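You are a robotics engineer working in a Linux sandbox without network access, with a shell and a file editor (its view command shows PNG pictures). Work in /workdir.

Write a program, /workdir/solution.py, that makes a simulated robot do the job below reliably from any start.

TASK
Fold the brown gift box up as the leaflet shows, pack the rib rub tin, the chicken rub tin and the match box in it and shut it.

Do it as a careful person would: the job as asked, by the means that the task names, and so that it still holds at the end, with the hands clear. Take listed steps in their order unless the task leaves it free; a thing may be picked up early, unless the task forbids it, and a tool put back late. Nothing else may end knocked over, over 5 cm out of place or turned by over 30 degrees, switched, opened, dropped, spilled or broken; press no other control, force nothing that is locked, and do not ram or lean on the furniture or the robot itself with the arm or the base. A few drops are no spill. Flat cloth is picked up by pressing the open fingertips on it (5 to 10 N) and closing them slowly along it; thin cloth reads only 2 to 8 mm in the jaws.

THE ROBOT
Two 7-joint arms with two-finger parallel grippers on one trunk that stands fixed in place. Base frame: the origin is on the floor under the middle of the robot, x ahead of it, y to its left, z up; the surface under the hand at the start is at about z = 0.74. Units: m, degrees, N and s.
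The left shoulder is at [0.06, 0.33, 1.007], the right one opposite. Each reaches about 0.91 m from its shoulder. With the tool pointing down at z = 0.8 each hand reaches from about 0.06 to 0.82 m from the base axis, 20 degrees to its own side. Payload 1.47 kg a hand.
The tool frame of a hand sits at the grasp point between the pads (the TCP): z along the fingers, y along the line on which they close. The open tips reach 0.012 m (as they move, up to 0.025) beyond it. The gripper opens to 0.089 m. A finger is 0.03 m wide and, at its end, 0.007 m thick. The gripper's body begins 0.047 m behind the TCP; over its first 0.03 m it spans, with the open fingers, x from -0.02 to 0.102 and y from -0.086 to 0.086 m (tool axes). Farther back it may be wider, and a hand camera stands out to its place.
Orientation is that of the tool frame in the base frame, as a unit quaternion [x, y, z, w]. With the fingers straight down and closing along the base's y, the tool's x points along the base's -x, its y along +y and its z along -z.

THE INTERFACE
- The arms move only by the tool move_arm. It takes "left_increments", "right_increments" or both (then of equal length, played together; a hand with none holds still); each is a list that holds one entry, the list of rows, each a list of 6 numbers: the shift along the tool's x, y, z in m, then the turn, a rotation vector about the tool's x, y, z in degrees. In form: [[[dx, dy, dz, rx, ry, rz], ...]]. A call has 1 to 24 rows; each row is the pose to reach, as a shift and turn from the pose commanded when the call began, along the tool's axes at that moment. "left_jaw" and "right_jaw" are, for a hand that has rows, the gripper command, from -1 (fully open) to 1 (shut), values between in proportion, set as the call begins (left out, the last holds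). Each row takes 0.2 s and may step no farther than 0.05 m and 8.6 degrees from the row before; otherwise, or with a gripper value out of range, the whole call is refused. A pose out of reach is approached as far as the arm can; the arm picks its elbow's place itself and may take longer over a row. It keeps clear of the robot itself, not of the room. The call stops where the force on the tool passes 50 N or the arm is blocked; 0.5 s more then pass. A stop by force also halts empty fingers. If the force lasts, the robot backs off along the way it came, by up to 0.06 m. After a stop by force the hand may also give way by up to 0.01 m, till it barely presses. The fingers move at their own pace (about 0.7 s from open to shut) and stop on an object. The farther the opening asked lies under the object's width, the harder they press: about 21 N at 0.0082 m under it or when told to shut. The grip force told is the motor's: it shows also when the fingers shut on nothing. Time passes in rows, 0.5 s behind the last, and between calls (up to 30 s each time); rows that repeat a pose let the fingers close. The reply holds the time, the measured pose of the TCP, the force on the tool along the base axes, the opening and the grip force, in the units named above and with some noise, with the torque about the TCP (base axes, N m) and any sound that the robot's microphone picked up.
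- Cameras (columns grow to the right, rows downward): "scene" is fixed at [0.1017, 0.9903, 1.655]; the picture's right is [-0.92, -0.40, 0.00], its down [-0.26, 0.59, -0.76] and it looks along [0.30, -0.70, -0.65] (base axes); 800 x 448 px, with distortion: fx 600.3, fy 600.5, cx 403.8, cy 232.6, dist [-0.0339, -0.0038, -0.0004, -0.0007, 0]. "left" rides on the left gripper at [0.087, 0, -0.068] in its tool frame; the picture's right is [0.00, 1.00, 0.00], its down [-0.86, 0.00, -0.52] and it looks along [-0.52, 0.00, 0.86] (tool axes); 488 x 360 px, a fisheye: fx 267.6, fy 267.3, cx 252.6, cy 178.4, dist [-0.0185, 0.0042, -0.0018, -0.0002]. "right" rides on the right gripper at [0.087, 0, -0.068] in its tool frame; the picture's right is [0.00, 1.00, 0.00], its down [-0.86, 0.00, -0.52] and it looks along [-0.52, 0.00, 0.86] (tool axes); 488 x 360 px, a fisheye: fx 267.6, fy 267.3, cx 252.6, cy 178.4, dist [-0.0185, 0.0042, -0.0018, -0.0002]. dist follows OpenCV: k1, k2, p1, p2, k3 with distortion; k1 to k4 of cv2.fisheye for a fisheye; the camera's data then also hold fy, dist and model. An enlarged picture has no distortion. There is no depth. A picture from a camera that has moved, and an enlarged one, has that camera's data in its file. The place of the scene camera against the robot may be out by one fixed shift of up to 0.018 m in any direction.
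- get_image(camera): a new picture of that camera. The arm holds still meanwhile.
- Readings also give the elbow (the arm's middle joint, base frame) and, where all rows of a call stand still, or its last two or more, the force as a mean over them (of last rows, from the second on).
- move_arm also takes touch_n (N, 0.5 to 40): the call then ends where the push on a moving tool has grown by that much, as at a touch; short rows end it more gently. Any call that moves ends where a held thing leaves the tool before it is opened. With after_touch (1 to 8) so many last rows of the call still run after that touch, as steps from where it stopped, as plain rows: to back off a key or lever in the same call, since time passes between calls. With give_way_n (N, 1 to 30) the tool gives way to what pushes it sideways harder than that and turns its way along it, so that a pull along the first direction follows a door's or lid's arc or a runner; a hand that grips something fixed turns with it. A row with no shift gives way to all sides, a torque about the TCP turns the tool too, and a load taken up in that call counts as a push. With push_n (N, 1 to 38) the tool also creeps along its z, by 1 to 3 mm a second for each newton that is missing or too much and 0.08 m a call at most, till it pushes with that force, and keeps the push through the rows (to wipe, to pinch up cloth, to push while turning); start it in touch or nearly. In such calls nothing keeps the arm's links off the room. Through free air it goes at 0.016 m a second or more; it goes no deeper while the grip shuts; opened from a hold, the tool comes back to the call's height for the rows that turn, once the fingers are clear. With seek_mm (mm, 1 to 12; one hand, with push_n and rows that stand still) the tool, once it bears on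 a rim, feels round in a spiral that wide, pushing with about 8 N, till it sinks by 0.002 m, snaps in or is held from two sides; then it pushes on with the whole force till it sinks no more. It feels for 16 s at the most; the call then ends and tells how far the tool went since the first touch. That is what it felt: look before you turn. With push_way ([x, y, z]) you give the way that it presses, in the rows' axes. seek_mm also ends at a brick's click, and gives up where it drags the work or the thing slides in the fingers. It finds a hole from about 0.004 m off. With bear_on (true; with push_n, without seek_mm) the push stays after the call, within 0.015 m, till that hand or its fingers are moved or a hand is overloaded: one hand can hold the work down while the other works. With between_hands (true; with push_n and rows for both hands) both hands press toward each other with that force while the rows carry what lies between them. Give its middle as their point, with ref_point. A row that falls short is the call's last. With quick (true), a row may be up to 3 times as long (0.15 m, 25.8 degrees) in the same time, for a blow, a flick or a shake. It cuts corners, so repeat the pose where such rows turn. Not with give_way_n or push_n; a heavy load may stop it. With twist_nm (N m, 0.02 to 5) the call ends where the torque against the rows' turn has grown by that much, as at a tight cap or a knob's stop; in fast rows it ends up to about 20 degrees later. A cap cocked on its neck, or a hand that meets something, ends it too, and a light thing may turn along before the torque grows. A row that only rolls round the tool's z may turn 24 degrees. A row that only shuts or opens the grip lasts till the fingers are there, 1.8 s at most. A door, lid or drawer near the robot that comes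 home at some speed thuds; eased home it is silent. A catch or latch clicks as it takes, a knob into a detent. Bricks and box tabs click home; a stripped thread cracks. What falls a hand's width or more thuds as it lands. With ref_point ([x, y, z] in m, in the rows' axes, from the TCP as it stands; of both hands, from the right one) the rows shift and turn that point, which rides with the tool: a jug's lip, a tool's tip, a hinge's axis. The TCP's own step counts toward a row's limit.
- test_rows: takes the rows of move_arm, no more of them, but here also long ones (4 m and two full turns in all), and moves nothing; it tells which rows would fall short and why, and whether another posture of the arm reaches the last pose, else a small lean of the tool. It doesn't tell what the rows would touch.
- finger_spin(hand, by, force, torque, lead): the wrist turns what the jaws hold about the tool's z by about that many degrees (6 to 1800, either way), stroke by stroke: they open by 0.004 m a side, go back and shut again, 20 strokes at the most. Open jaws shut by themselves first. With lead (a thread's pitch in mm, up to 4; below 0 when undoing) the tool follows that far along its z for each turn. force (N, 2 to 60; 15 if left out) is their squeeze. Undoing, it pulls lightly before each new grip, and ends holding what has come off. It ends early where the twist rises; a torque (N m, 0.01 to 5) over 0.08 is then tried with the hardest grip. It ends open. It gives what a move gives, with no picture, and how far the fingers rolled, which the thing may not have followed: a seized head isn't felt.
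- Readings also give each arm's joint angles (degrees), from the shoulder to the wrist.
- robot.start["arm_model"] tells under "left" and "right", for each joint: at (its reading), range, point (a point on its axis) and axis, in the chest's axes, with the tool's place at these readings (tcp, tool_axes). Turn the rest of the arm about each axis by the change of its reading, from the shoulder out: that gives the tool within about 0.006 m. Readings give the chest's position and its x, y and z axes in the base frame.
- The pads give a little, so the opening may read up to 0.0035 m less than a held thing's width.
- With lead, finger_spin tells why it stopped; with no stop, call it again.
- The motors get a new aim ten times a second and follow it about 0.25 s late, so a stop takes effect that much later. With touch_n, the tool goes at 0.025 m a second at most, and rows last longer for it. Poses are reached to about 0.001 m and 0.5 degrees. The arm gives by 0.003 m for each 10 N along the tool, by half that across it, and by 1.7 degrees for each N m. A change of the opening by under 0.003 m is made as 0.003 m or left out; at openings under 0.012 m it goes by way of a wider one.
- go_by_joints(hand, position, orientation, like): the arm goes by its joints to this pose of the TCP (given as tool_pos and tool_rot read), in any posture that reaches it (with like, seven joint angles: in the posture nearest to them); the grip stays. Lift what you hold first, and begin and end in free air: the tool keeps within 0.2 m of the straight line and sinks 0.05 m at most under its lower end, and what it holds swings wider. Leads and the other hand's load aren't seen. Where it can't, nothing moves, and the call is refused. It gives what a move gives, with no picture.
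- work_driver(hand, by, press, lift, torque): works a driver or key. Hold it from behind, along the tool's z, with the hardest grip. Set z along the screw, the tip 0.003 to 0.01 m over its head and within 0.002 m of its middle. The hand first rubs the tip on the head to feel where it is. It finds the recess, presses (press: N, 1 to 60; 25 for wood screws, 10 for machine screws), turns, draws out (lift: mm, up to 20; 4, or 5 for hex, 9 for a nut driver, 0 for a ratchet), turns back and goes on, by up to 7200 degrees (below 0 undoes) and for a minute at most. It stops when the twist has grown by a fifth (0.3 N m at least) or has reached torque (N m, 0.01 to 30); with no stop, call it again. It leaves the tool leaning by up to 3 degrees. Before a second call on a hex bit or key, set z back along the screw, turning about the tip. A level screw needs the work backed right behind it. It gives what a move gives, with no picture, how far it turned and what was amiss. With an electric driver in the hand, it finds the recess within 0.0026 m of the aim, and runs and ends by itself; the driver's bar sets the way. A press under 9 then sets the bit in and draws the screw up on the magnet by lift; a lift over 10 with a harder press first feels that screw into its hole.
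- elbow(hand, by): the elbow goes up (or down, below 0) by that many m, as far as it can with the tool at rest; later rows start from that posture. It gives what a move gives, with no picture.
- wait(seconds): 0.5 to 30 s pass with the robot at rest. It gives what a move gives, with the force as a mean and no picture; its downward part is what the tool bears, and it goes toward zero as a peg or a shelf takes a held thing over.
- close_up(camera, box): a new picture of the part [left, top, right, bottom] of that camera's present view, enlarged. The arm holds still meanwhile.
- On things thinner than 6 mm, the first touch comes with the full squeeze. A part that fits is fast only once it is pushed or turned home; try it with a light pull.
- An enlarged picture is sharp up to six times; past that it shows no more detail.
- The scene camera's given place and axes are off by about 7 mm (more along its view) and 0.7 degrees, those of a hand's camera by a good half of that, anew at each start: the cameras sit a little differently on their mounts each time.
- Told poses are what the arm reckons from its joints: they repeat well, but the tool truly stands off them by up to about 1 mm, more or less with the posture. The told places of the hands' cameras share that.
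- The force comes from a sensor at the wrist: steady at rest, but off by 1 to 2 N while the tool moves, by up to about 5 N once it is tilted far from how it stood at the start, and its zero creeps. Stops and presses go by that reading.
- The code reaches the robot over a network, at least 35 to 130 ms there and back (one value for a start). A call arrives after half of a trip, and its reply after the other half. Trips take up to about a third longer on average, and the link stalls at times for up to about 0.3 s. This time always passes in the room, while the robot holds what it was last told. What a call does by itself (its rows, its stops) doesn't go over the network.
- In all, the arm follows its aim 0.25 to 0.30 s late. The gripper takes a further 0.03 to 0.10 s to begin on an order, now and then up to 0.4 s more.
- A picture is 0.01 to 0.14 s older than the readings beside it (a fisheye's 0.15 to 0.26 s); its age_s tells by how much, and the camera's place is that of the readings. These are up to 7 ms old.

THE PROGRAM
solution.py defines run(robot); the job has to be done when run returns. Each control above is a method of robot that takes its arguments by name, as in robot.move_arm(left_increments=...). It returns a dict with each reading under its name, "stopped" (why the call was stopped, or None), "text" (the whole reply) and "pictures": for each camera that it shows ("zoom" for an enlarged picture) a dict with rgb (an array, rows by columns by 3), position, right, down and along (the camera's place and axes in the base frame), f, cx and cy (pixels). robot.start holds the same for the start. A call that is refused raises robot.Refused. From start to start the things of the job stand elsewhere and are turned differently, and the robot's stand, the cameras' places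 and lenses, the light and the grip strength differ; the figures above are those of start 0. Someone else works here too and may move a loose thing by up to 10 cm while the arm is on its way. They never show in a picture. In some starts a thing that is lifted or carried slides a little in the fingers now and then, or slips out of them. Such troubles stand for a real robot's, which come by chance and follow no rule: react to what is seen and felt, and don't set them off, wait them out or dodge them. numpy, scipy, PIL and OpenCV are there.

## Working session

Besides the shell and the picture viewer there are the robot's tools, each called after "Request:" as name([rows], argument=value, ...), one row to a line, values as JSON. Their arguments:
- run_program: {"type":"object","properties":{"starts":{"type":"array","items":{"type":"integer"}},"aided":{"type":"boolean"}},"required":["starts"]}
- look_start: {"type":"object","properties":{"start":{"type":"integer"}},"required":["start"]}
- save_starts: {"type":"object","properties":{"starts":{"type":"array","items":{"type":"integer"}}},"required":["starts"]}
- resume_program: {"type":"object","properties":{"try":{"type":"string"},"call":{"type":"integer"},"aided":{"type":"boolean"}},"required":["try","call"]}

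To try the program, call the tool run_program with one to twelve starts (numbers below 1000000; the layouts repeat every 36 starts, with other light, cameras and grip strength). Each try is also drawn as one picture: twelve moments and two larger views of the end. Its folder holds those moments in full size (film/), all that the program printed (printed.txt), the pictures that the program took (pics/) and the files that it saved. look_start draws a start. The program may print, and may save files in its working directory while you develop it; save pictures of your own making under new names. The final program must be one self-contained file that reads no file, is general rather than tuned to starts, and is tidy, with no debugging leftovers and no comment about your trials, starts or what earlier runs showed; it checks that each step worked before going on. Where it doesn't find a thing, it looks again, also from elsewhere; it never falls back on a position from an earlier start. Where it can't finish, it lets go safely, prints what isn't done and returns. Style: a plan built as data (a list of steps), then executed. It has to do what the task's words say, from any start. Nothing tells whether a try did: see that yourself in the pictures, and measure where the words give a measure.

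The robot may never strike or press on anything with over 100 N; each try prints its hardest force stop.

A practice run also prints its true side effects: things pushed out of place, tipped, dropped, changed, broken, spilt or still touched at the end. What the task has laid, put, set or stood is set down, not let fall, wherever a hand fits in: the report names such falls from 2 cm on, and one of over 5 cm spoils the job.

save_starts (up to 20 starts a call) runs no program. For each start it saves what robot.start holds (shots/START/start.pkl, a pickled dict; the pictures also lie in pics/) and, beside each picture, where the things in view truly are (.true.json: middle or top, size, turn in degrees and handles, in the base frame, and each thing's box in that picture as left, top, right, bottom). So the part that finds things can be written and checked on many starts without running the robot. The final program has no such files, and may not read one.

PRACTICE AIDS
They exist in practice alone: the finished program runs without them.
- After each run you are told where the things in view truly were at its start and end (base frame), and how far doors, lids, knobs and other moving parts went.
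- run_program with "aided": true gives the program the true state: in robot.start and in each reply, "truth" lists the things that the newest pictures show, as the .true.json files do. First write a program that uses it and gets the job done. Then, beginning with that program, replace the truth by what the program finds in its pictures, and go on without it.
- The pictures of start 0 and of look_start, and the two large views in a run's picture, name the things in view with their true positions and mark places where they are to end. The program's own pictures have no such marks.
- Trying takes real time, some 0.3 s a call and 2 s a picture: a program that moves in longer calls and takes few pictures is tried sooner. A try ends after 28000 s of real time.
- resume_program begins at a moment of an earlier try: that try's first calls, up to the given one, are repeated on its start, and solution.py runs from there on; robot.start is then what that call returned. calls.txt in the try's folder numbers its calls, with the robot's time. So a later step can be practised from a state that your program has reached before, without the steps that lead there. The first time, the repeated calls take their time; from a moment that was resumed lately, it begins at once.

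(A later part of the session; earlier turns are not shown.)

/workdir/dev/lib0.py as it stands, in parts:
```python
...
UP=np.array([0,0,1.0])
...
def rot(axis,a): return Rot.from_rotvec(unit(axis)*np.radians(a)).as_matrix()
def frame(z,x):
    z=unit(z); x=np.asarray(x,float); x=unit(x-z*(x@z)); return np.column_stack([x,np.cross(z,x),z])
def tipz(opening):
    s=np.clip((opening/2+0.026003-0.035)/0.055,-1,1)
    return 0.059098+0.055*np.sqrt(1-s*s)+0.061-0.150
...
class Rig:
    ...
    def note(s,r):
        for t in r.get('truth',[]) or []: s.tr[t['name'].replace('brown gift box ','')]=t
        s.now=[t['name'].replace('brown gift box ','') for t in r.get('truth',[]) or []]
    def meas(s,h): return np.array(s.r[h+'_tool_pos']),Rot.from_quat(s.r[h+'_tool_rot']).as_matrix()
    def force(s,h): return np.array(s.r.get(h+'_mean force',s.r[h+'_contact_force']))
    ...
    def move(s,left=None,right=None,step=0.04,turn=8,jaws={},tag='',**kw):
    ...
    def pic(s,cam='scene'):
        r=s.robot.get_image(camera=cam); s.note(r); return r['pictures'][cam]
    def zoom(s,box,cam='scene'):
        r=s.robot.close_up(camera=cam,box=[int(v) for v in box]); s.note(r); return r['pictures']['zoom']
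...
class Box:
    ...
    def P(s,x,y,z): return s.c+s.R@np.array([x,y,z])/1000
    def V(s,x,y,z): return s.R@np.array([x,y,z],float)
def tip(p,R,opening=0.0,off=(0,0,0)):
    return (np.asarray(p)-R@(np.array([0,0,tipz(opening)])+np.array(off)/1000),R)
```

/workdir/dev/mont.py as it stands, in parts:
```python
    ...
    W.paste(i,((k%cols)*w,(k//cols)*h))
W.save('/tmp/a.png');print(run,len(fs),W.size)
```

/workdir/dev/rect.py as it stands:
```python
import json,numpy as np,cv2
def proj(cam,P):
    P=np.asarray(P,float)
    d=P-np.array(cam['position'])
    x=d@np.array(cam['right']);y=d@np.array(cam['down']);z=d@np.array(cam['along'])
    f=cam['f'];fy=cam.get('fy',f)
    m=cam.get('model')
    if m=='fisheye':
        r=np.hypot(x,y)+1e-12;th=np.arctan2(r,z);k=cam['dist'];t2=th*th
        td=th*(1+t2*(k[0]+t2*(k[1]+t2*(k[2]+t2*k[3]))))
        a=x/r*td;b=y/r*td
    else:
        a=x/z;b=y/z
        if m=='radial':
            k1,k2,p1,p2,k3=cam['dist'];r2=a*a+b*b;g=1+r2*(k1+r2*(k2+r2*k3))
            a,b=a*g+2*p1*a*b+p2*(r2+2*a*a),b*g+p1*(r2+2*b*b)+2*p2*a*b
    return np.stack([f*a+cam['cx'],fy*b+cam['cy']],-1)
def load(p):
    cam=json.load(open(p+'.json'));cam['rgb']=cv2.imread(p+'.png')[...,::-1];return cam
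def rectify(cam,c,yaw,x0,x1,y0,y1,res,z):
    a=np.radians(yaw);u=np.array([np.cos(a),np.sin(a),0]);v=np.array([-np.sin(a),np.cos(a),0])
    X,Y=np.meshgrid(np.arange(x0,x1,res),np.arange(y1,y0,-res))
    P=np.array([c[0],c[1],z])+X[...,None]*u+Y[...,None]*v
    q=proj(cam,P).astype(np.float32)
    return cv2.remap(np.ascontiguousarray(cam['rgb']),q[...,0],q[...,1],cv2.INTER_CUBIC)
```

```bash
cd /workdir; cat > dev/e9.py <<'EOF'
def run(robot):
    g=Rig(robot); B=Box([0.487,-0.042],-94.3)
    g.verbose=False; Z=[200,130,560,350]
    g.move(left=[g.cmd['left']]*6,push_n=25,push_way=-UP,bear_on=True,tag='hold')
    R0=frame(B.V(0,0,-1),B.V(1,0,0))
    tilt,o,pre=5,0.05,7
    RR=rot(B.V(1,0,0),tilt)@R0
    sg=np.sign(RR[:,1]@B.V(0,-1,0)); off=(0,sg*o*500,0)
    T=lambda p,R=RR: tip(p,R,o,off)
    def st(tag=None):
        p,R=g.meas('right'); q=B.R.T@(p+R@(np.array([0,sg*o/2,tipz(o)]))-B.c)*1000
        f=B.R.T@g.force('right'); b=g.tr['brown gift box']
        if tag is not None: print(tag,np.round(q[1:],1),np.round(f[1:],1),g.tr['front wall']['now'],b['centre'],b['tilt'],g.r['stopped'] or '')
        return q,f
    g.move(right=[T(B.P(40,-144,5)),T(B.P(40,-144,2))],jaws={'right':o})
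    g.move(right=[g.cmd['right']]*5,push_n=3,push_way=-UP)
    z=st('table')[0][2]+0.2; g.pic('right')
    y=-138
    for k in range(12):
        g.move(right=[T(B.P(40,y,z))]*2); q,f=st()
        if -f[1]-0.9*max(f[2],0)>pre-1: break
        y+=np.clip((pre+f[1]+0.9*max(f[2],0))*0.4,0.5,2.5)
    st(y)
    for a0,a1,n in ((0,6,6),(6,15,4),(15,30,4),(30,45,4)):
        g.move(right=[T(B.P(40,y+73*(1-np.cos(np.radians(a))),z+73*np.sin(np.radians(a)))) for a in np.linspace(a0,a1,n+1)[1:]]); st(a1)
    def at(a,r=60):
        a=np.radians(a); return T(B.P(40,-63.5-r*np.cos(a)-1.5*np.sin(a),1.5+r*np.sin(a)-1.5*np.cos(a)))
    g.move(right=[T(B.P(40,-135,50)),T(B.P(40,-145,30))],step=0.01); st('rel45')
    g.move(right=[T(B.P(40,-145,10)),T(B.P(40,-125,10))],step=0.02); st('under')
    for y,z in ((-100,20),(-80,35),(-65,50)):
        g.move(right=[T(B.P(40,y,z))]*3,step=0.01); st(y)
    g.move(right=[T(B.P(40,-130,30))],step=0.015); st('rel90')
    g.r=robot.wait(seconds=5); g.note(g.r); st('wait')
    g.zoom(Z)
    for a in (90,105,120):
        g.move(right=[at(a)]*2,step=0.015); st(a)
    g.zoom(Z)
    g.move(right=[at(90),T(B.P(40,-130,40))],step=0.015); st('rel120')
    g.r=robot.wait(seconds=10); g.note(g.r); st('wait')
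EOF
cat dev/lib0.py dev/e9.py > solution.py
```

```text
(no output)
```

Request:
resume_program(try="runs/012_start12", call=5, aided=true)

```text
start 12: the program ran to its end; ended at 71 s after 32 calls; force stops 0; side effects: rub box is still touched; picture: runs/014_start12/film.png
truly, at the start (base frame, m): brown gift box middle [0.487, -0.042, 0.741], turned -94.0 degrees; rib rub tin middle [0.479, -0.463, 0.748], turned 100.0 degrees; brown gift box inside top [0.491, -0.043, 0.743], turned -94.0 degrees; chicken rub tin middle [0.592, -0.363, 0.748], turned 80.0 degrees; match box middle [0.486, 0.392, 0.748], turned 79.0 degrees; brown gift box left outer wall middle [0.498, 0.102, 0.741], turned to 0.0 degrees (shut 90.0, open 0.0); brown gift box left front ear middle [0.396, 0.1, 0.741], turned to -0.0 degrees (shut 90.0, open 0.0); brown gift box left wall top middle [0.501, 0.142, 0.741], turned to 0.0 degrees (shut 90.0, open 0.0); brown gift box left inner wall middle [0.504, 0.181, 0.741], turned to 0.0 degrees (shut 90.0, open 0.0); brown gift box left back ear middle [0.599, 0.084, 0.741], turned to 0.0 degrees (shut 90.0, open 0.0); brown gift box front wall middle [0.384, -0.034, 0.741], turned to 0.0 degrees (shut 90.0, open 0.0); brown gift box back wall middle [0.59, -0.05, 0.741], turned to -0.0 degrees (shut 90.0, open 0.0); brown gift box right inner wall middle [0.47, -0.266, 0.741], turned to 0.0 degrees (shut 90.0, open 0.0); brown gift box right front ear middle [0.375, -0.169, 0.741], turned to -0.0 degrees (shut 90.0, open 0.0); brown gift box left lid wing middle [0.701, 0.066, 0.741], turned to 0.0 degrees (shut 90.0, open 0.0); brown gift box right wall top middle [0.473, -0.227, 0.741], turned to 0.0 degrees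 (shut 90.0, open 0.0)
truly, at the end (base frame, m): brown gift box middle [0.494, -0.045, 0.741], turned -94.0 degrees; rib rub tin middle [0.479, -0.463, 0.748], turned 100.0 degrees; brown gift box inside top [0.498, -0.045, 0.743], turned -94.0 degrees; chicken rub tin middle [0.592, -0.363, 0.748], turned 80.0 degrees; match box middle [0.486, 0.392, 0.748], turned 79.0 degrees; brown gift box front wall middle [0.391, -0.038, 0.742], turned to 0.1 degrees (shut 90.0, open 0.0); brown gift box back wall middle [0.596, -0.052, 0.741], turned to 0.0 degrees (shut 90.0, open 0.0); brown gift box right front ear middle [0.383, -0.173, 0.742], turned to 0.0 degrees (shut 90.0, open 0.0); brown gift box left outer wall middle [0.503, 0.1, 0.742], turned to 0.2 degrees (shut 90.0, open 0.0); brown gift box left back ear middle [0.604, 0.083, 0.742], turned to 0.0 degrees (shut 90.0, open 0.0); brown gift box left front ear middle [0.401, 0.097, 0.742], turned to 0.0 degrees (shut 90.0, open 0.0); brown gift box left wall top middle [0.506, 0.14, 0.742], turned to -0.1 degrees (shut 90.0, open 0.0); brown gift box right outer wall middle [0.484, -0.189, 0.742], turned to 0.1 degrees (shut 90.0, open 0.0); brown gift box right back ear middle [0.586, -0.186, 0.742], turned to 0.2 degrees (shut 90.0, open 0.0); brown gift box lid middle [0.698, -0.058, 0.742], turned to -0.0 degrees (shut 90.0, open 0.0); brown gift box right wall top middle [0.481, -0.229, 0.742], turned to -0.0 degrees (shut 90.0, open 0.0)
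truly, parts that move: brown gift box left outer wall turns from 90 (shut) to 0 (open) degrees: 0 at the start, 0 to 0.3 on the way, 0.2 at the end; brown gift box left front ear turns from 90 (shut) to 0 (open) degrees: -0 at the start, -0 to 0.1 on the way, 0 at the end; brown gift box left wall top turns from 90 (shut) to 0 (open) degrees: 0 at the start, -0.1 to 0 on the way, -0.1 at the end; brown gift box left inner wall turns from 90 (shut) to 0 (open) degrees: 0 at the start, 0 to 0 on the way, -0 at the end; brown gift box left back ear turns from 90 (shut) to 0 (open) degrees: 0 at the start, 0 to 0 on the way, 0 at the end; brown gift box front wall turns from 90 (shut) to 0 (open) degrees: 0 at the start, 0 to 13.2 on the way, 0.1 at the end; brown gift box back wall turns from 90 (shut) to 0 (open) degrees: -0 at the start, -0 to -0 on the way, 0 at the end; brown gift box right inner wall turns from 90 (shut) to 0 (open) degrees: 0 at the start, 0 to 0 on the way, 0 at the end
table [-143.9    0.7] [0.1 2.7] 0.1 [0.489, -0.044, 0.741] 0 
-126.91161129282217 [-132.     0.4] [-8.9  2.3] 0.0 [0.493, -0.044, 0.741] 0 
6 [-131.3    5.7] [-8.1 -0.7] 4.5 [0.493, -0.045, 0.741] 0 
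15 [-129.3   16.8] [-7.3 -1.8] 13.2 [0.493, -0.045, 0.741] 0 
30 [-116.8   37.7] [0.2 0.2] 0.1 [0.493, -0.045, 0.741] 0 
45 [-104.6   52.6] [0.2 0. ] 0.1 [0.493, -0.045, 0.741] 0 
rel45 [-144.7   30.1] [0.2 0.3] 0.1 [0.493, -0.045, 0.741] 0 
under [-124.8    9.5] [-0.2  0.3] 0.1 [0.493, -0.045, 0.741] 0 
-100 [-99.9  19.9] [0.1 0.2] 0.1 [0.493, -0.045, 0.741] 0 
-80 [-79.3  35.1] [0.2 0.2] 0.1 [0.493, -0.045, 0.741] 0 
-65 [-64.4  50.5] [0.2 0.2] 0.1 [0.493, -0.045, 0.741] 0 
rel90 [-129.7   29.9] [0.  0.1] 0.1 [0.493, -0.045, 0.741] 0 
wait [-130.    29.8] [0.1 0.2] 0.1 [0.493, -0.045, 0.741] 0 
90 [-64.6  60.9] [-0.3  0.1] 0.1 [0.493, -0.045, 0.741] 0 
105 [-49.  60.] [-0.1  0.5] 0.1 [0.493, -0.045, 0.741] 0 
120 [-34.6  54.4] [-0.4  0.3] 0.1 [0.493, -0.045, 0.741] 0 
rel120 [-129.7   40.1] [0.2 0.2] 0.1 [0.493, -0.045, 0.741] 0 
wait [-129.4   40.1] [0.2 0.2] 0.1 [0.494, -0.045, 0.741] 0
```

```bash
cd /workdir; head -10 runs/014_start12/calls.txt | tr '\n' ';'; cat > dev/e10.py <<'EOF'
def run(robot):
    g=Rig(robot); B=Box([0.487,-0.042],-94.3)
    g.verbose=False; Z=[200,130,560,350]
    R0=frame(B.V(0,0,-1),B.V(1,0,0))
    tilt,o,pre=4,0.05,11
    RR=rot(B.V(1,0,0),tilt)@R0
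    sg=np.sign(RR[:,1]@B.V(0,-1,0)); off=(0,sg*o*500,0)
    T=lambda p,R=RR: tip(p,R,o,off)
    def st(tag=None):
        p,R=g.meas('right'); q=B.R.T@(p+R@(np.array([0,sg*o/2,tipz(o)]))-B.c)*1000
        f=B.R.T@g.force('right'); b=g.tr['brown gift box']; a=g.tr['front wall']['now']; r=np.radians(a)
        if tag is not None: print(tag,np.round(q[1:],1),np.round(f[1:],1),'a',a,'Ft %.1f Fr %.1f'%(-f[1]*np.sin(r)-f[2]*np.cos(r),-f[1]*np.cos(r)+f[2]*np.sin(r)),b['centre'][0],g.r['stopped'] or '')
        return q,f
    z=0.8; y=-136
    for top in (16,24,34):
        for k in range(8):
            g.move(right=[T(B.P(40,y,z))]*2); q,f=st()
            if -f[1]-0.9*max(f[2],0)>pre-1: break
            y+=np.clip((pre+f[1]+0.9*max(f[2],0))*0.4,0.5,3.5)
        st(round(y,1))
        arc=lambda a:T(B.P(40,y+(73-3)*(1-np.cos(np.radians(a))),z+(73-3)*np.sin(np.radians(a))))
        last=0
        for a1 in [a for a in (10,16,24,34) if a<=top]:
            g.move(right=[arc(a) for a in np.linspace(last,a1,7)[1:]]); st(a1); last=a1
        g.move(right=[arc(a) for a in np.linspace(last,last/3,7)[1:]]); st('down')
        p=arc(last/3)
        g.move(right=[(p[0]+B.V(0,-0.003*k,-0.0007*k),p[1]) for k in (1,2,3,4)]); st('off')
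        y-=8; g.move(right=[T(B.P(40,y-4,z))]); y+=4
        if g.tr['front wall']['now']>5: break
    g.move(right=[T(B.P(40,-145,z))]); st('under')
    for y,z in ((-120,5),(-100,20),(-80,35),(-60,50)):
        g.move(right=[T(B.P(40,y,z))]*2,step=0.008); st(y)
    g.move(right=[T(B.P(40,-130,30))],step=0.01); st('rel90')
    g.r=robot.wait(seconds=5); g.note(g.r); st('wait')
EOF
cat dev/lib0.py dev/e10.py > solution.py
```

```text
1 5.4 s move_arm;2 8.5 s move_arm;3 11.4 s move_arm;4 13.6 s move_arm;5 16.3 s move_arm;6 18.2 s move_arm;7 19.2 s move_arm;8 20.9 s move_arm;9 21.0 s get_image;10 22.1 s move_arm;
```

Request:
resume_program(try="runs/014_start12", call=9, aided=true)

```text
start 12: the program ran to its end; ended at 86 s after 43 calls; force stops 1, the hardest at 50 N; side effects: rub box is still touched; picture: runs/015_start12/film.png
truly, at the start (base frame, m): brown gift box middle [0.487, -0.042, 0.741], turned -94.0 degrees; rib rub tin middle [0.479, -0.463, 0.748], turned 100.0 degrees; brown gift box inside top [0.491, -0.043, 0.743], turned -94.0 degrees; chicken rub tin middle [0.592, -0.363, 0.748], turned 80.0 degrees; match box middle [0.486, 0.392, 0.748], turned 79.0 degrees; brown gift box left outer wall middle [0.498, 0.102, 0.741], turned to 0.0 degrees (shut 90.0, open 0.0); brown gift box left front ear middle [0.396, 0.1, 0.741], turned to -0.0 degrees (shut 90.0, open 0.0); brown gift box left wall top middle [0.501, 0.142, 0.741], turned to 0.0 degrees (shut 90.0, open 0.0); brown gift box left inner wall middle [0.504, 0.181, 0.741], turned to 0.0 degrees (shut 90.0, open 0.0); brown gift box left back ear middle [0.599, 0.084, 0.741], turned to 0.0 degrees (shut 90.0, open 0.0); brown gift box front wall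 middle [0.384, -0.034, 0.741], turned to 0.0 degrees (shut 90.0, open 0.0); brown gift box back wall middle [0.59, -0.05, 0.741], turned to -0.0 degrees (shut 90.0, open 0.0); brown gift box right inner wall middle [0.47, -0.266, 0.741], turned to 0.0 degrees (shut 90.0, open 0.0); brown gift box right front ear middle [0.375, -0.169, 0.741], turned to -0.0 degrees (shut 90.0, open 0.0); brown gift box left lid wing middle [0.701, 0.066, 0.741], turned to 0.0 degrees (shut 90.0, open 0.0); brown gift box right wall top middle [0.473, -0.227, 0.741], turned to 0.0 degrees (shut 90.0, open 0.0)
truly, at the end (base frame, m): brown gift box middle [0.541, -0.043, 0.741], turned -87.0 degrees; rib rub tin middle [0.479, -0.463, 0.748], turned 100.0 degrees; brown gift box inside top [0.545, -0.042, 0.743], turned -87.0 degrees; chicken rub tin middle [0.592, -0.363, 0.748], turned 80.0 degrees; match box middle [0.486, 0.392, 0.748], turned 79.0 degrees; brown gift box front wall middle [0.44, -0.049, 0.752], turned to 16.9 degrees (shut 90.0, open 0.0); brown gift box back wall middle [0.644, -0.036, 0.741], turned to -0.0 degrees (shut 90.0, open 0.0); brown gift box left outer wall middle [0.532, 0.102, 0.742], turned to 0.1 degrees (shut 90.0, open 0.0); brown gift box right front ear middle [0.449, -0.184, 0.752], turned to 0.0 degrees (shut 90.0, open 0.0); brown gift box left front ear middle [0.433, 0.086, 0.752], turned to 0.2 degrees (shut 90.0, open 0.0); brown gift box right outer wall middle [0.55, -0.187, 0.742], turned to 0.0 degrees (shut 90.0, open 0.0); brown gift box left wall top middle [0.529, 0.142, 0.742], turned to -0.1 degrees (shut 90.0, open 0.0); brown gift box left back ear middle [0.634, 0.098, 0.742], turned to 0.3 degrees (shut 90.0, open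 0.0); brown gift box right back ear middle [0.65, -0.171, 0.742], turned to 0.4 degrees (shut 90.0, open 0.0); brown gift box right wall top middle [0.552, -0.227, 0.742], turned to 0.0 degrees (shut 90.0, open 0.0); brown gift box left inner wall middle [0.527, 0.181, 0.742], turned to -0.0 degrees (shut 90.0, open 0.0)
truly, parts that move: brown gift box left outer wall turns from 90 (shut) to 0 (open) degrees: 0 at the start, 0 to 0.4 on the way, 0.1 at the end; brown gift box left front ear turns from 90 (shut) to 0 (open) degrees: -0 at the start, -0 to 0.2 on the way, 0.2 at the end; brown gift box left wall top turns from 90 (shut) to 0 (open) degrees: 0 at the start, -0.2 to 0 on the way, -0.1 at the end; brown gift box left inner wall turns from 90 (shut) to 0 (open) degrees: 0 at the start, -0.1 to 0 on the way, -0 at the end; brown gift box left back ear turns from 90 (shut) to 0 (open) degrees: 0 at the start, 0 to 0.3 on the way, 0.3 at the end; brown gift box front wall turns from 90 (shut) to 0 (open) degrees: 0 at the start, 0 to 43.4 on the way, 16.9 at the end; brown gift box back wall turns from 90 (shut) to 0 (open) degrees: -0 at the start, -0 to 0.4 on the way, -0 at the end; brown gift box right inner wall turns from 90 (shut) to 0 (open) degrees: 0 at the start, 0 to 0 on the way, 0 at the end
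-116.6 [-127.7    0.1] [-16.6  10.3] a -0.0 Ft -10.3 Fr 16.6 0.497 
10 [-125.7    4.9] [-2.4 -0.1] a 3.2 Ft 0.2 Fr 2.4 0.5 stopped in row 5 (right hand): the held thing left the tool; the commanded pose is now the measured one
16 [-122.    15.5] [-13.8  -0.5] a 12.0 Ft 3.4 Fr 13.4 0.5 
down [-123.7    3.7] [-13.2   0. ] a 2.6 Ft 0.6 Fr 13.2 0.5 
off [-127.1    4.4] [0.  0.2] a 1.1 Ft -0.2 Fr -0.0 0.5 
-114.9 [-123.1   -0.2] [-16.2   6.4] a 0.7 Ft -6.2 Fr 16.3 0.501 
10 [-124.     3.7] [-2.1 -0.3] a 3.0 Ft 0.4 Fr 2.1 0.502 stopped in row 4 (right hand): the held thing left the tool; the commanded pose is now the measured one
16 [-110.8   21.1] [-0.2 -0.2] a 1.0 Ft 0.2 Fr 0.2 0.502 
24 [-108.1   30. ] [-0.3 -0.1] a 1.0 Ft 0.1 Fr 0.3 0.502 
down [-113.2   11. ] [0.  0.1] a 1.0 Ft -0.1 Fr -0.0 0.502 
off [-125.3    7.8] [0.1 0.2] a 1.0 Ft -0.2 Fr -0.1 0.502 
-114.0 [-121.8    0.2] [-13.1   3.1] a 0.4 Ft -3.0 Fr 13.1 0.502 
10 [-121.8    3.1] [-1.8 -0.1] a 2.5 Ft 0.2 Fr 1.8 0.503 stopped in row 3 (right hand): the held thing left the tool; the commanded pose is now the measured one
16 [-118.1   17.4] [-11.6  -0.7] a 13.9 Ft 3.5 Fr 11.1 0.504 
24 [-114.5   27.4] [-12.4   0.5] a 22.0 Ft 4.2 Fr 11.7 0.504 
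34 [-108.3   39.2] [-12.8   3.3] a 32.4 Ft 4.0 Fr 12.5 0.504 
down [-118.7   13.8] [-11.9   3.2] a 10.6 Ft -1.0 Fr 12.3 0.504 
off [-123.4   12.5] [0.1 0.1] a 9.9 Ft -0.1 Fr -0.1 0.504 
under [-143.1    2. ] [1.8 2.4] a 3.5 Ft -2.5 Fr -1.6 0.504 
-120 [-120.6    4.3] [-3.9  1.1] a 8.3 Ft -0.5 Fr 4.0 0.504 
-100 [-115.5   11.4] [0. 0.] a 12.2 Ft -0.0 Fr -0.0 0.51 stopped in row 5 (left hand): the force on the tool passed its limit at 50 N (the readings are from after the stop); the commanded pose is now the measured one
-80 [-82.8  34. ] [-4.5 -0.6] a 28.7 Ft 2.7 Fr 3.7 0.533 
-60 [-63.   49.2] [-4.9 -0.6] a 43.4 Ft 3.8 Fr 3.2 0.541 
rel90 [-130.3   30.8] [0.  0.2] a 16.9 Ft -0.2 Fr 0.1 0.541 
wait [-130.1   30.7] [0.  0.2] a 16.9 Ft -0.2 Fr 0.0 0.541
```

```bash
cd /workdir/dev; cat > tops.py <<'EOF'
from rect import *
import sys
def top(cam,res=0.004):
    X,Y=np.meshgrid(np.arange(0.0,1.2,res),np.arange(0.8,-0.8,-res))
    q=proj(cam,np.stack([X,Y,0*X+0.74],-1)).astype(np.float32)
    return cv2.remap(np.ascontiguousarray(cam['rgb']),q[...,0],q[...,1],cv2.INTER_LINEAR)
ims=[]
for s in range(36):
    im=top(load(f'../shots/{s}/pics/000_scene'),0.006).copy()
    for x in (0.2,0.3,0.7,0.8): im[::4,int(x/0.006)]=(255,255,0)
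    im[int(0.8/0.006),::4]=(255,255,0)
    cv2.putText(im,str(s),(2,14),0,0.5,(255,0,255),2)
    ims.append(im[:,10:190])
W=np.vstack([np.hstack(ims[i*9:i*9+9]) for i in range(4)])
cv2.imwrite('/tmp/a.png',W[...,::-1]);print(W.shape)
EOF
python3 tops.py
```

```text
(1068, 1620, 3)
```

View /tmp/a.png

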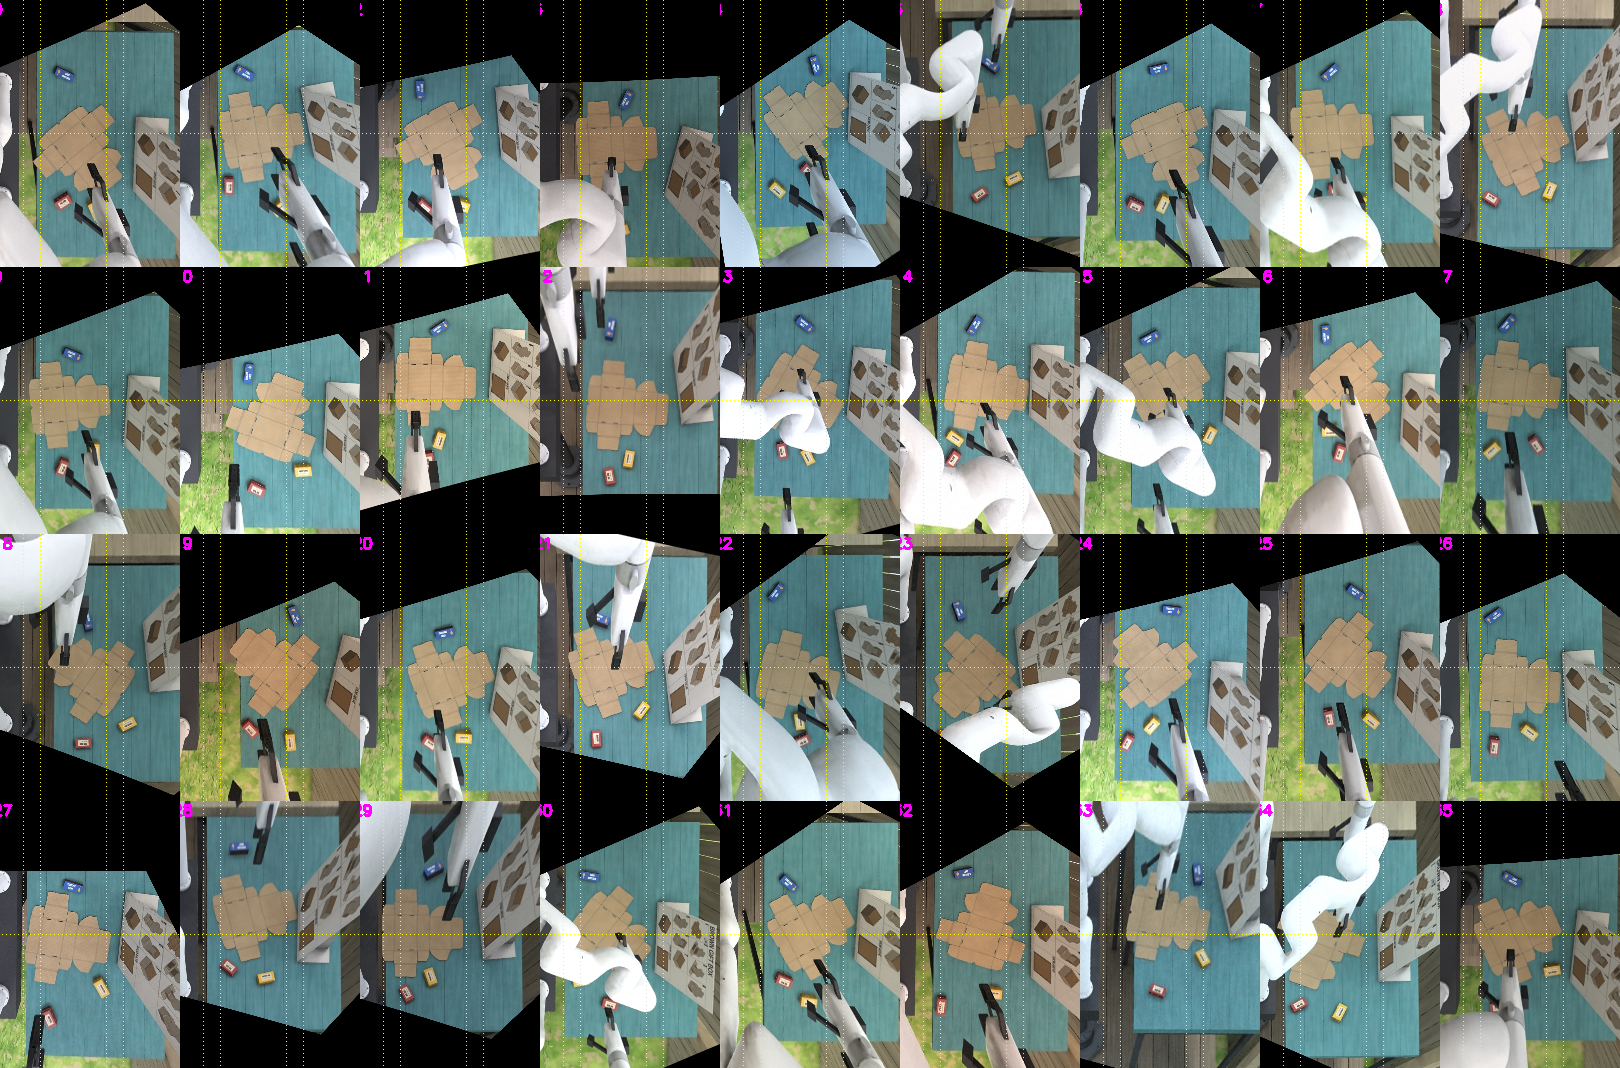

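```bash
cd /workdir; ls; ls dev runs; cat dev/lib0.py; cat dev/e10.py
```

```text
dev
pics
runs
shots
solution.py
start0
dev:
e1.py
e10.py
e2.py
e3.py
e4.py
e5.py
e6.py
e7.py
e8.py
e9.py
geo.py
lib0.py
mont.py
rect.py
tops.py

runs:
003_start4
004_start12
005_start12
006_start12
007_start12
008_start12
009_start12
010_start12
011_start12
012_start12
013_start12
014_start12
015_start12
import numpy as np, cv2
from scipy.spatial.transform import Rotation as Rot, Slerp
np.set_printoptions(precision=4, suppress=True, linewidth=200)
UP=np.array([0,0,1.0])
def unit(v):
    v=np.asarray(v,float); return v/np.linalg.norm(v)
def rz(a): return Rot.from_euler('z',a,degrees=True).as_matrix()
def rot(axis,a): return Rot.from_rotvec(unit(axis)*np.radians(a)).as_matrix()
def frame(z,x):
    z=unit(z); x=np.asarray(x,float); x=unit(x-z*(x@z)); return np.column_stack([x,np.cross(z,x),z])
def tipz(opening):
    s=np.clip((opening/2+0.026003-0.035)/0.055,-1,1)
    return 0.059098+0.055*np.sqrt(1-s*s)+0.061-0.150
def jaw(opening): return float(np.clip(1-2*opening/0.0889,-1,1))
class Rig:
    def __init__(s,robot):
        s.robot=robot; s.r=robot.start; s.cmd={h:s.meas(h) for h in ('left','right')}; s.verbose=True; s.tr={}
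        s.note(s.r)
    def note(s,r):
        for t in r.get('truth',[]) or []: s.tr[t['name'].replace('brown gift box ','')]=t
        s.now=[t['name'].replace('brown gift box ','') for t in r.get('truth',[]) or []]
    def meas(s,h): return np.array(s.r[h+'_tool_pos']),Rot.from_quat(s.r[h+'_tool_rot']).as_matrix()
    def force(s,h): return np.array(s.r.get(h+'_mean force',s.r[h+'_contact_force']))
    def sync(s,h):
        p,R=s.meas(h); f=R.T@s.force(h)
        s.cmd[h]=(p-R@(f*np.array([1.5e-4,1.5e-4,3e-4])),R)
    def rows(s,h,poses):
        p0,R0=s.cmd[h]
        return [[[float(v) for v in np.r_[R0.T@(p-p0),Rot.from_matrix(R0.T@R).as_rotvec(degrees=True)]] for p,R in poses]]
    def dense(s,ways,step,turn):
        n=max(len(w) for w in ways.values()); out={h:[] for h in ways}; last={h:s.cmd[h] for h in ways}
        for i in range(n):
            nxt={h:w[min(i,len(w)-1)] for h,w in ways.items()}
            k=1
            for h in ways:
                k=max(k,int(np.ceil(np.linalg.norm(nxt[h][0]-last[h][0])/step-1e-6)),int(np.ceil(np.degrees(Rot.from_matrix(last[h][1].T@nxt[h][1]).magnitude())/turn-1e-6)))
            for h in ways:
                rv=Rot.from_matrix(last[h][1].T@nxt[h][1]).as_rotvec()
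                for j in range(1,k+1):
                    out[h].append((last[h][0]+(nxt[h][0]-last[h][0])*j/k,last[h][1]@Rot.from_rotvec(rv*j/k).as_matrix()))
            last=nxt
        return out
    def move(s,left=None,right=None,step=0.04,turn=8,jaws={},tag='',**kw):
        ways={h:w for h,w in (('left',left),('right',right)) if w}
        d=s.dense(ways,step,turn); n=len(next(iter(d.values())))
        way=kw.pop('push_way',None)
        for i in range(0,n,24):
            a=dict(kw)
            for h in d:
                a[h+'_increments']=s.rows(h,d[h][i:i+24])
                if h in jaws and i==0: a[h+'_jaw']=jaw(jaws[h])
                if way is not None: a['push_way']=[float(v) for v in s.cmd[h][1].T@unit(way)]
            s.r=s.robot.move_arm(**a); s.note(s.r)
            for h in d:
                s.cmd[h]=d[h][i:i+24][-1]
                want=s.cmd[h]
                if s.r['stopped'] or 'push_n' in kw or 'give_way_n' in kw: s.sync(h)
                if s.verbose:
                    p,R=s.meas(h)
                    print(f"[{tag}] {h[0]} p={np.round(p*1000,1)} err={np.round((p-want[0])*1000,1)} F={np.round(s.force(h),1)} {np.round(s.r[h+'_joint angles']).astype(int) if s.verbose==2 else ''}{(s.r['stopped'] or '')[28:75]}")
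            extra=[l for l in s.r['text'].split('\n') if not l.startswith(('left_','right_','time','chest','left joints','right joints','stops so','stopped in'))]
            if extra and s.verbose: print('   >>',extra)
            if s.r['stopped']: break
        return s.r
    def pic(s,cam='scene'):
        r=s.robot.get_image(camera=cam); s.note(r); return r['pictures'][cam]
    def zoom(s,box,cam='scene'):
        r=s.robot.close_up(camera=cam,box=[int(v) for v in box]); s.note(r); return r['pictures']['zoom']
    def angles(s,tag=''):
        b=s.tr['brown gift box']
        print('ANG',tag,b['centre'],b['yaw'],b['tilt'],{n:t['now'] for n,t in sorted(s.tr.items()) if 'now' in t and n in s.now and abs(t['now'])>0.5})
class Box:
    def __init__(s,c,yaw,z=0.74):
        s.c=np.array([c[0],c[1],z]); s.yaw=yaw; s.R=rz(yaw)
    def P(s,x,y,z): return s.c+s.R@np.array([x,y,z])/1000
    def V(s,x,y,z): return s.R@np.array([x,y,z],float)
def tip(p,R,opening=0.0,off=(0,0,0)):
    return (np.asarray(p)-R@(np.array([0,0,tipz(opening)])+np.array(off)/1000),R)
def run(robot):
    g=Rig(robot); B=Box([0.487,-0.042],-94.3)
    g.verbose=False; Z=[200,130,560,350]
    R0=frame(B.V(0,0,-1),B.V(1,0,0))
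    tilt,o,pre=4,0.05,11
    RR=rot(B.V(1,0,0),tilt)@R0
    sg=np.sign(RR[:,1]@B.V(0,-1,0)); off=(0,sg*o*500,0)
    T=lambda p,R=RR: tip(p,R,o,off)
    def st(tag=None):
        p,R=g.meas('right'); q=B.R.T@(p+R@(np.array([0,sg*o/2,tipz(o)]))-B.c)*1000
        f=B.R.T@g.force('right'); b=g.tr['brown gift box']; a=g.tr['front wall']['now']; r=np.radians(a)
        if tag is not None: print(tag,np.round(q[1:],1),np.round(f[1:],1),'a',a,'Ft %.1f Fr %.1f'%(-f[1]*np.sin(r)-f[2]*np.cos(r),-f[1]*np.cos(r)+f[2]*np.sin(r)),b['centre'][0],g.r['stopped'] or '')
        return q,f
    z=0.8; y=-136
    for top in (16,24,34):
        for k in range(8):
            g.move(right=[T(B.P(40,y,z))]*2); q,f=st()
            if -f[1]-0.9*max(f[2],0)>pre-1: break
            y+=np.clip((pre+f[1]+0.9*max(f[2],0))*0.4,0.5,3.5)
        st(round(y,1))
        arc=lambda a:T(B.P(40,y+(73-3)*(1-np.cos(np.radians(a))),z+(73-3)*np.sin(np.radians(a))))
        last=0
        for a1 in [a for a in (10,16,24,34) if a<=top]:
            g.move(right=[arc(a) for a in np.linspace(last,a1,7)[1:]]); st(a1); last=a1
        g.move(right=[arc(a) for a in np.linspace(last,last/3,7)[1:]]); st('down')
        p=arc(last/3)
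        g.move(right=[(p[0]+B.V(0,-0.003*k,-0.0007*k),p[1]) for k in (1,2,3,4)]); st('off')
        y-=8; g.move(right=[T(B.P(40,y-4,z))]); y+=4
        if g.tr['front wall']['now']>5: break
    g.move(right=[T(B.P(40,-145,z))]); st('under')
    for y,z in ((-120,5),(-100,20),(-80,35),(-60,50)):
        g.move(right=[T(B.P(40,y,z))]*2,step=0.008); st(y)
    g.move(right=[T(B.P(40,-130,30))],step=0.01); st('rel90')
    g.r=robot.wait(seconds=5); g.note(g.r); st('wait')
```

View /workdir/start0/pics/000_scene.png

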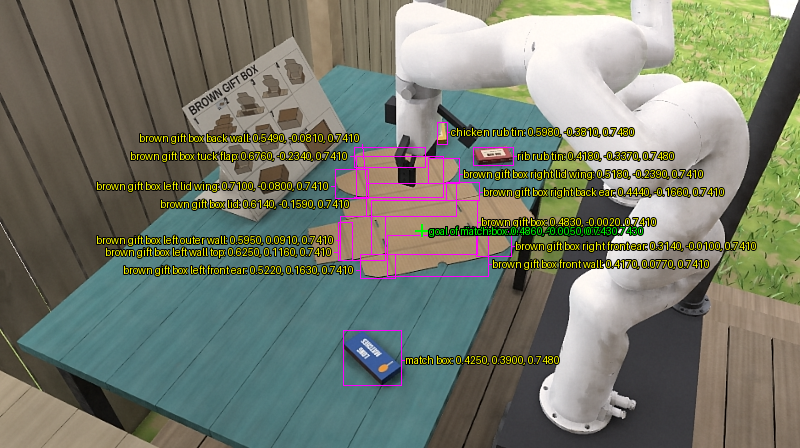

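```bash
cd /workdir; cat shots/12/pics/000_scene.true.json | python3 -c "
import json,sys
for t in json.load(sys.stdin): print(t)
" 2>&1 | cut -c1-420; cat dev/rect.py dev/geo.py dev/mont.py; ls runs/003_start4/pics | head -30; ls runs/014_start12
```

```text
time_s
things
import json,numpy as np,cv2
def proj(cam,P):
    P=np.asarray(P,float)
    d=P-np.array(cam['position'])
    x=d@np.array(cam['right']);y=d@np.array(cam['down']);z=d@np.array(cam['along'])
    f=cam['f'];fy=cam.get('fy',f)
    m=cam.get('model')
    if m=='fisheye':
        r=np.hypot(x,y)+1e-12;th=np.arctan2(r,z);k=cam['dist'];t2=th*th
        td=th*(1+t2*(k[0]+t2*(k[1]+t2*(k[2]+t2*k[3]))))
        a=x/r*td;b=y/r*td
    else:
        a=x/z;b=y/z
        if m=='radial':
            k1,k2,p1,p2,k3=cam['dist'];r2=a*a+b*b;g=1+r2*(k1+r2*(k2+r2*k3))
            a,b=a*g+2*p1*a*b+p2*(r2+2*a*a),b*g+p1*(r2+2*b*b)+2*p2*a*b
    return np.stack([f*a+cam['cx'],fy*b+cam['cy']],-1)
def load(p):
    cam=json.load(open(p+'.json'));cam['rgb']=cv2.imread(p+'.png')[...,::-1];return cam
def rectify(cam,c,yaw,x0,x1,y0,y1,res,z):
    a=np.radians(yaw);u=np.array([np.cos(a),np.sin(a),0]);v=np.array([-np.sin(a),np.cos(a),0])
    X,Y=np.meshgrid(np.arange(x0,x1,res),np.arange(y1,y0,-res))
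    P=np.array([c[0],c[1],z])+X[...,None]*u+Y[...,None]*v
    q=proj(cam,P).astype(np.float32)
    return cv2.remap(np.ascontiguousarray(cam['rgb']),q[...,0],q[...,1],cv2.INTER_CUBIC)
import json,pickle,numpy as np,collections
def truth(s):
    T={}
    for c in ['scene','left','right']:
        for t in json.load(open(f'/workdir/shots/{s}/pics/000_{c}.true.json'))['things']: T[t['name']]=t
    return T
if __name__=='__main__':
    acc=collections.defaultdict(list)
    for s in range(36):
        T=truth(s)
        b=T['brown gift box']; c=np.array(b['centre']); a=np.radians(b['yaw'])
        R=np.array([[np.cos(a),np.sin(a),0],[-np.sin(a),np.cos(a),0],[0,0,1]])
        for n,t in T.items():
            if n.startswith('brown gift box '):
                for k in ['centre','pivot','top']:
                    if k in t: acc[n[15:],k].append(R@(np.array(t[k])-c))
                if 'handles' in t: acc[n[15:],'handle'].append(R@(np.array(t['handles'][0])-c))
                if 'axis' in t: acc[n[15:],'axis'].append(R@(np.array(t['axis']))/1000)
    for k in sorted(acc): print(k,len(acc[k]),np.round(np.mean(acc[k],0)*1000,1),np.round(np.std(acc[k],0)*1000,1))
import sys,glob,os
from PIL import Image, ImageDraw
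# usage: mont.py run cols width pattern [first last]
run=sys.argv[1]
if run=='last': run=sorted(glob.glob('/workdir/runs/*'))[-1]
elif not os.path.isdir(run): run=sorted(glob.glob(f'/workdir/runs/{run}*'))[-1]
cols=int(sys.argv[2]);w=int(sys.argv[3])
fs=[]
for pat in sys.argv[4].split(','): fs+=glob.glob(f'{run}/{pat}.png')
fs=sorted(set(fs))
if len(sys.argv)>5: fs=fs[int(sys.argv[5]):(int(sys.argv[6]) if len(sys.argv)>6 else None)]
ims=[Image.open(f).convert('RGB') for f in fs]
ims=[i.resize((w,int(i.height*w/i.width)),Image.LANCZOS) for i in ims]
h=max(i.height for i in ims);rows=(len(ims)+cols-1)//cols
W=Image.new('RGB',(cols*w,rows*h))
for k,(i,f) in enumerate(zip(ims,fs)):
    ImageDraw.Draw(i).text((4,4),os.path.basename(f)[:-4],fill=(255,255,0))
    W.paste(i,((k%cols)*w,(k//cols)*h))
W.save('/tmp/a.png');print(run,len(fs),W.size)
000_left.json
000_left.png
000_right.json
000_right.png
000_scene.json
000_scene.png
001_zoom.json
001_zoom.png
002_zoom.json
002_zoom.png
003_zoom.json
003_zoom.png
004_zoom.json
004_zoom.png
005_zoom.json
005_zoom.png
006_zoom.json
006_zoom.png
007_zoom.json
007_zoom.png
008_zoom.json
008_zoom.png
010_zoom.json
010_zoom.png
011_left.json
011_left.png
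calls.txt
film
film.png
pics
printed.txt
solution.py
```

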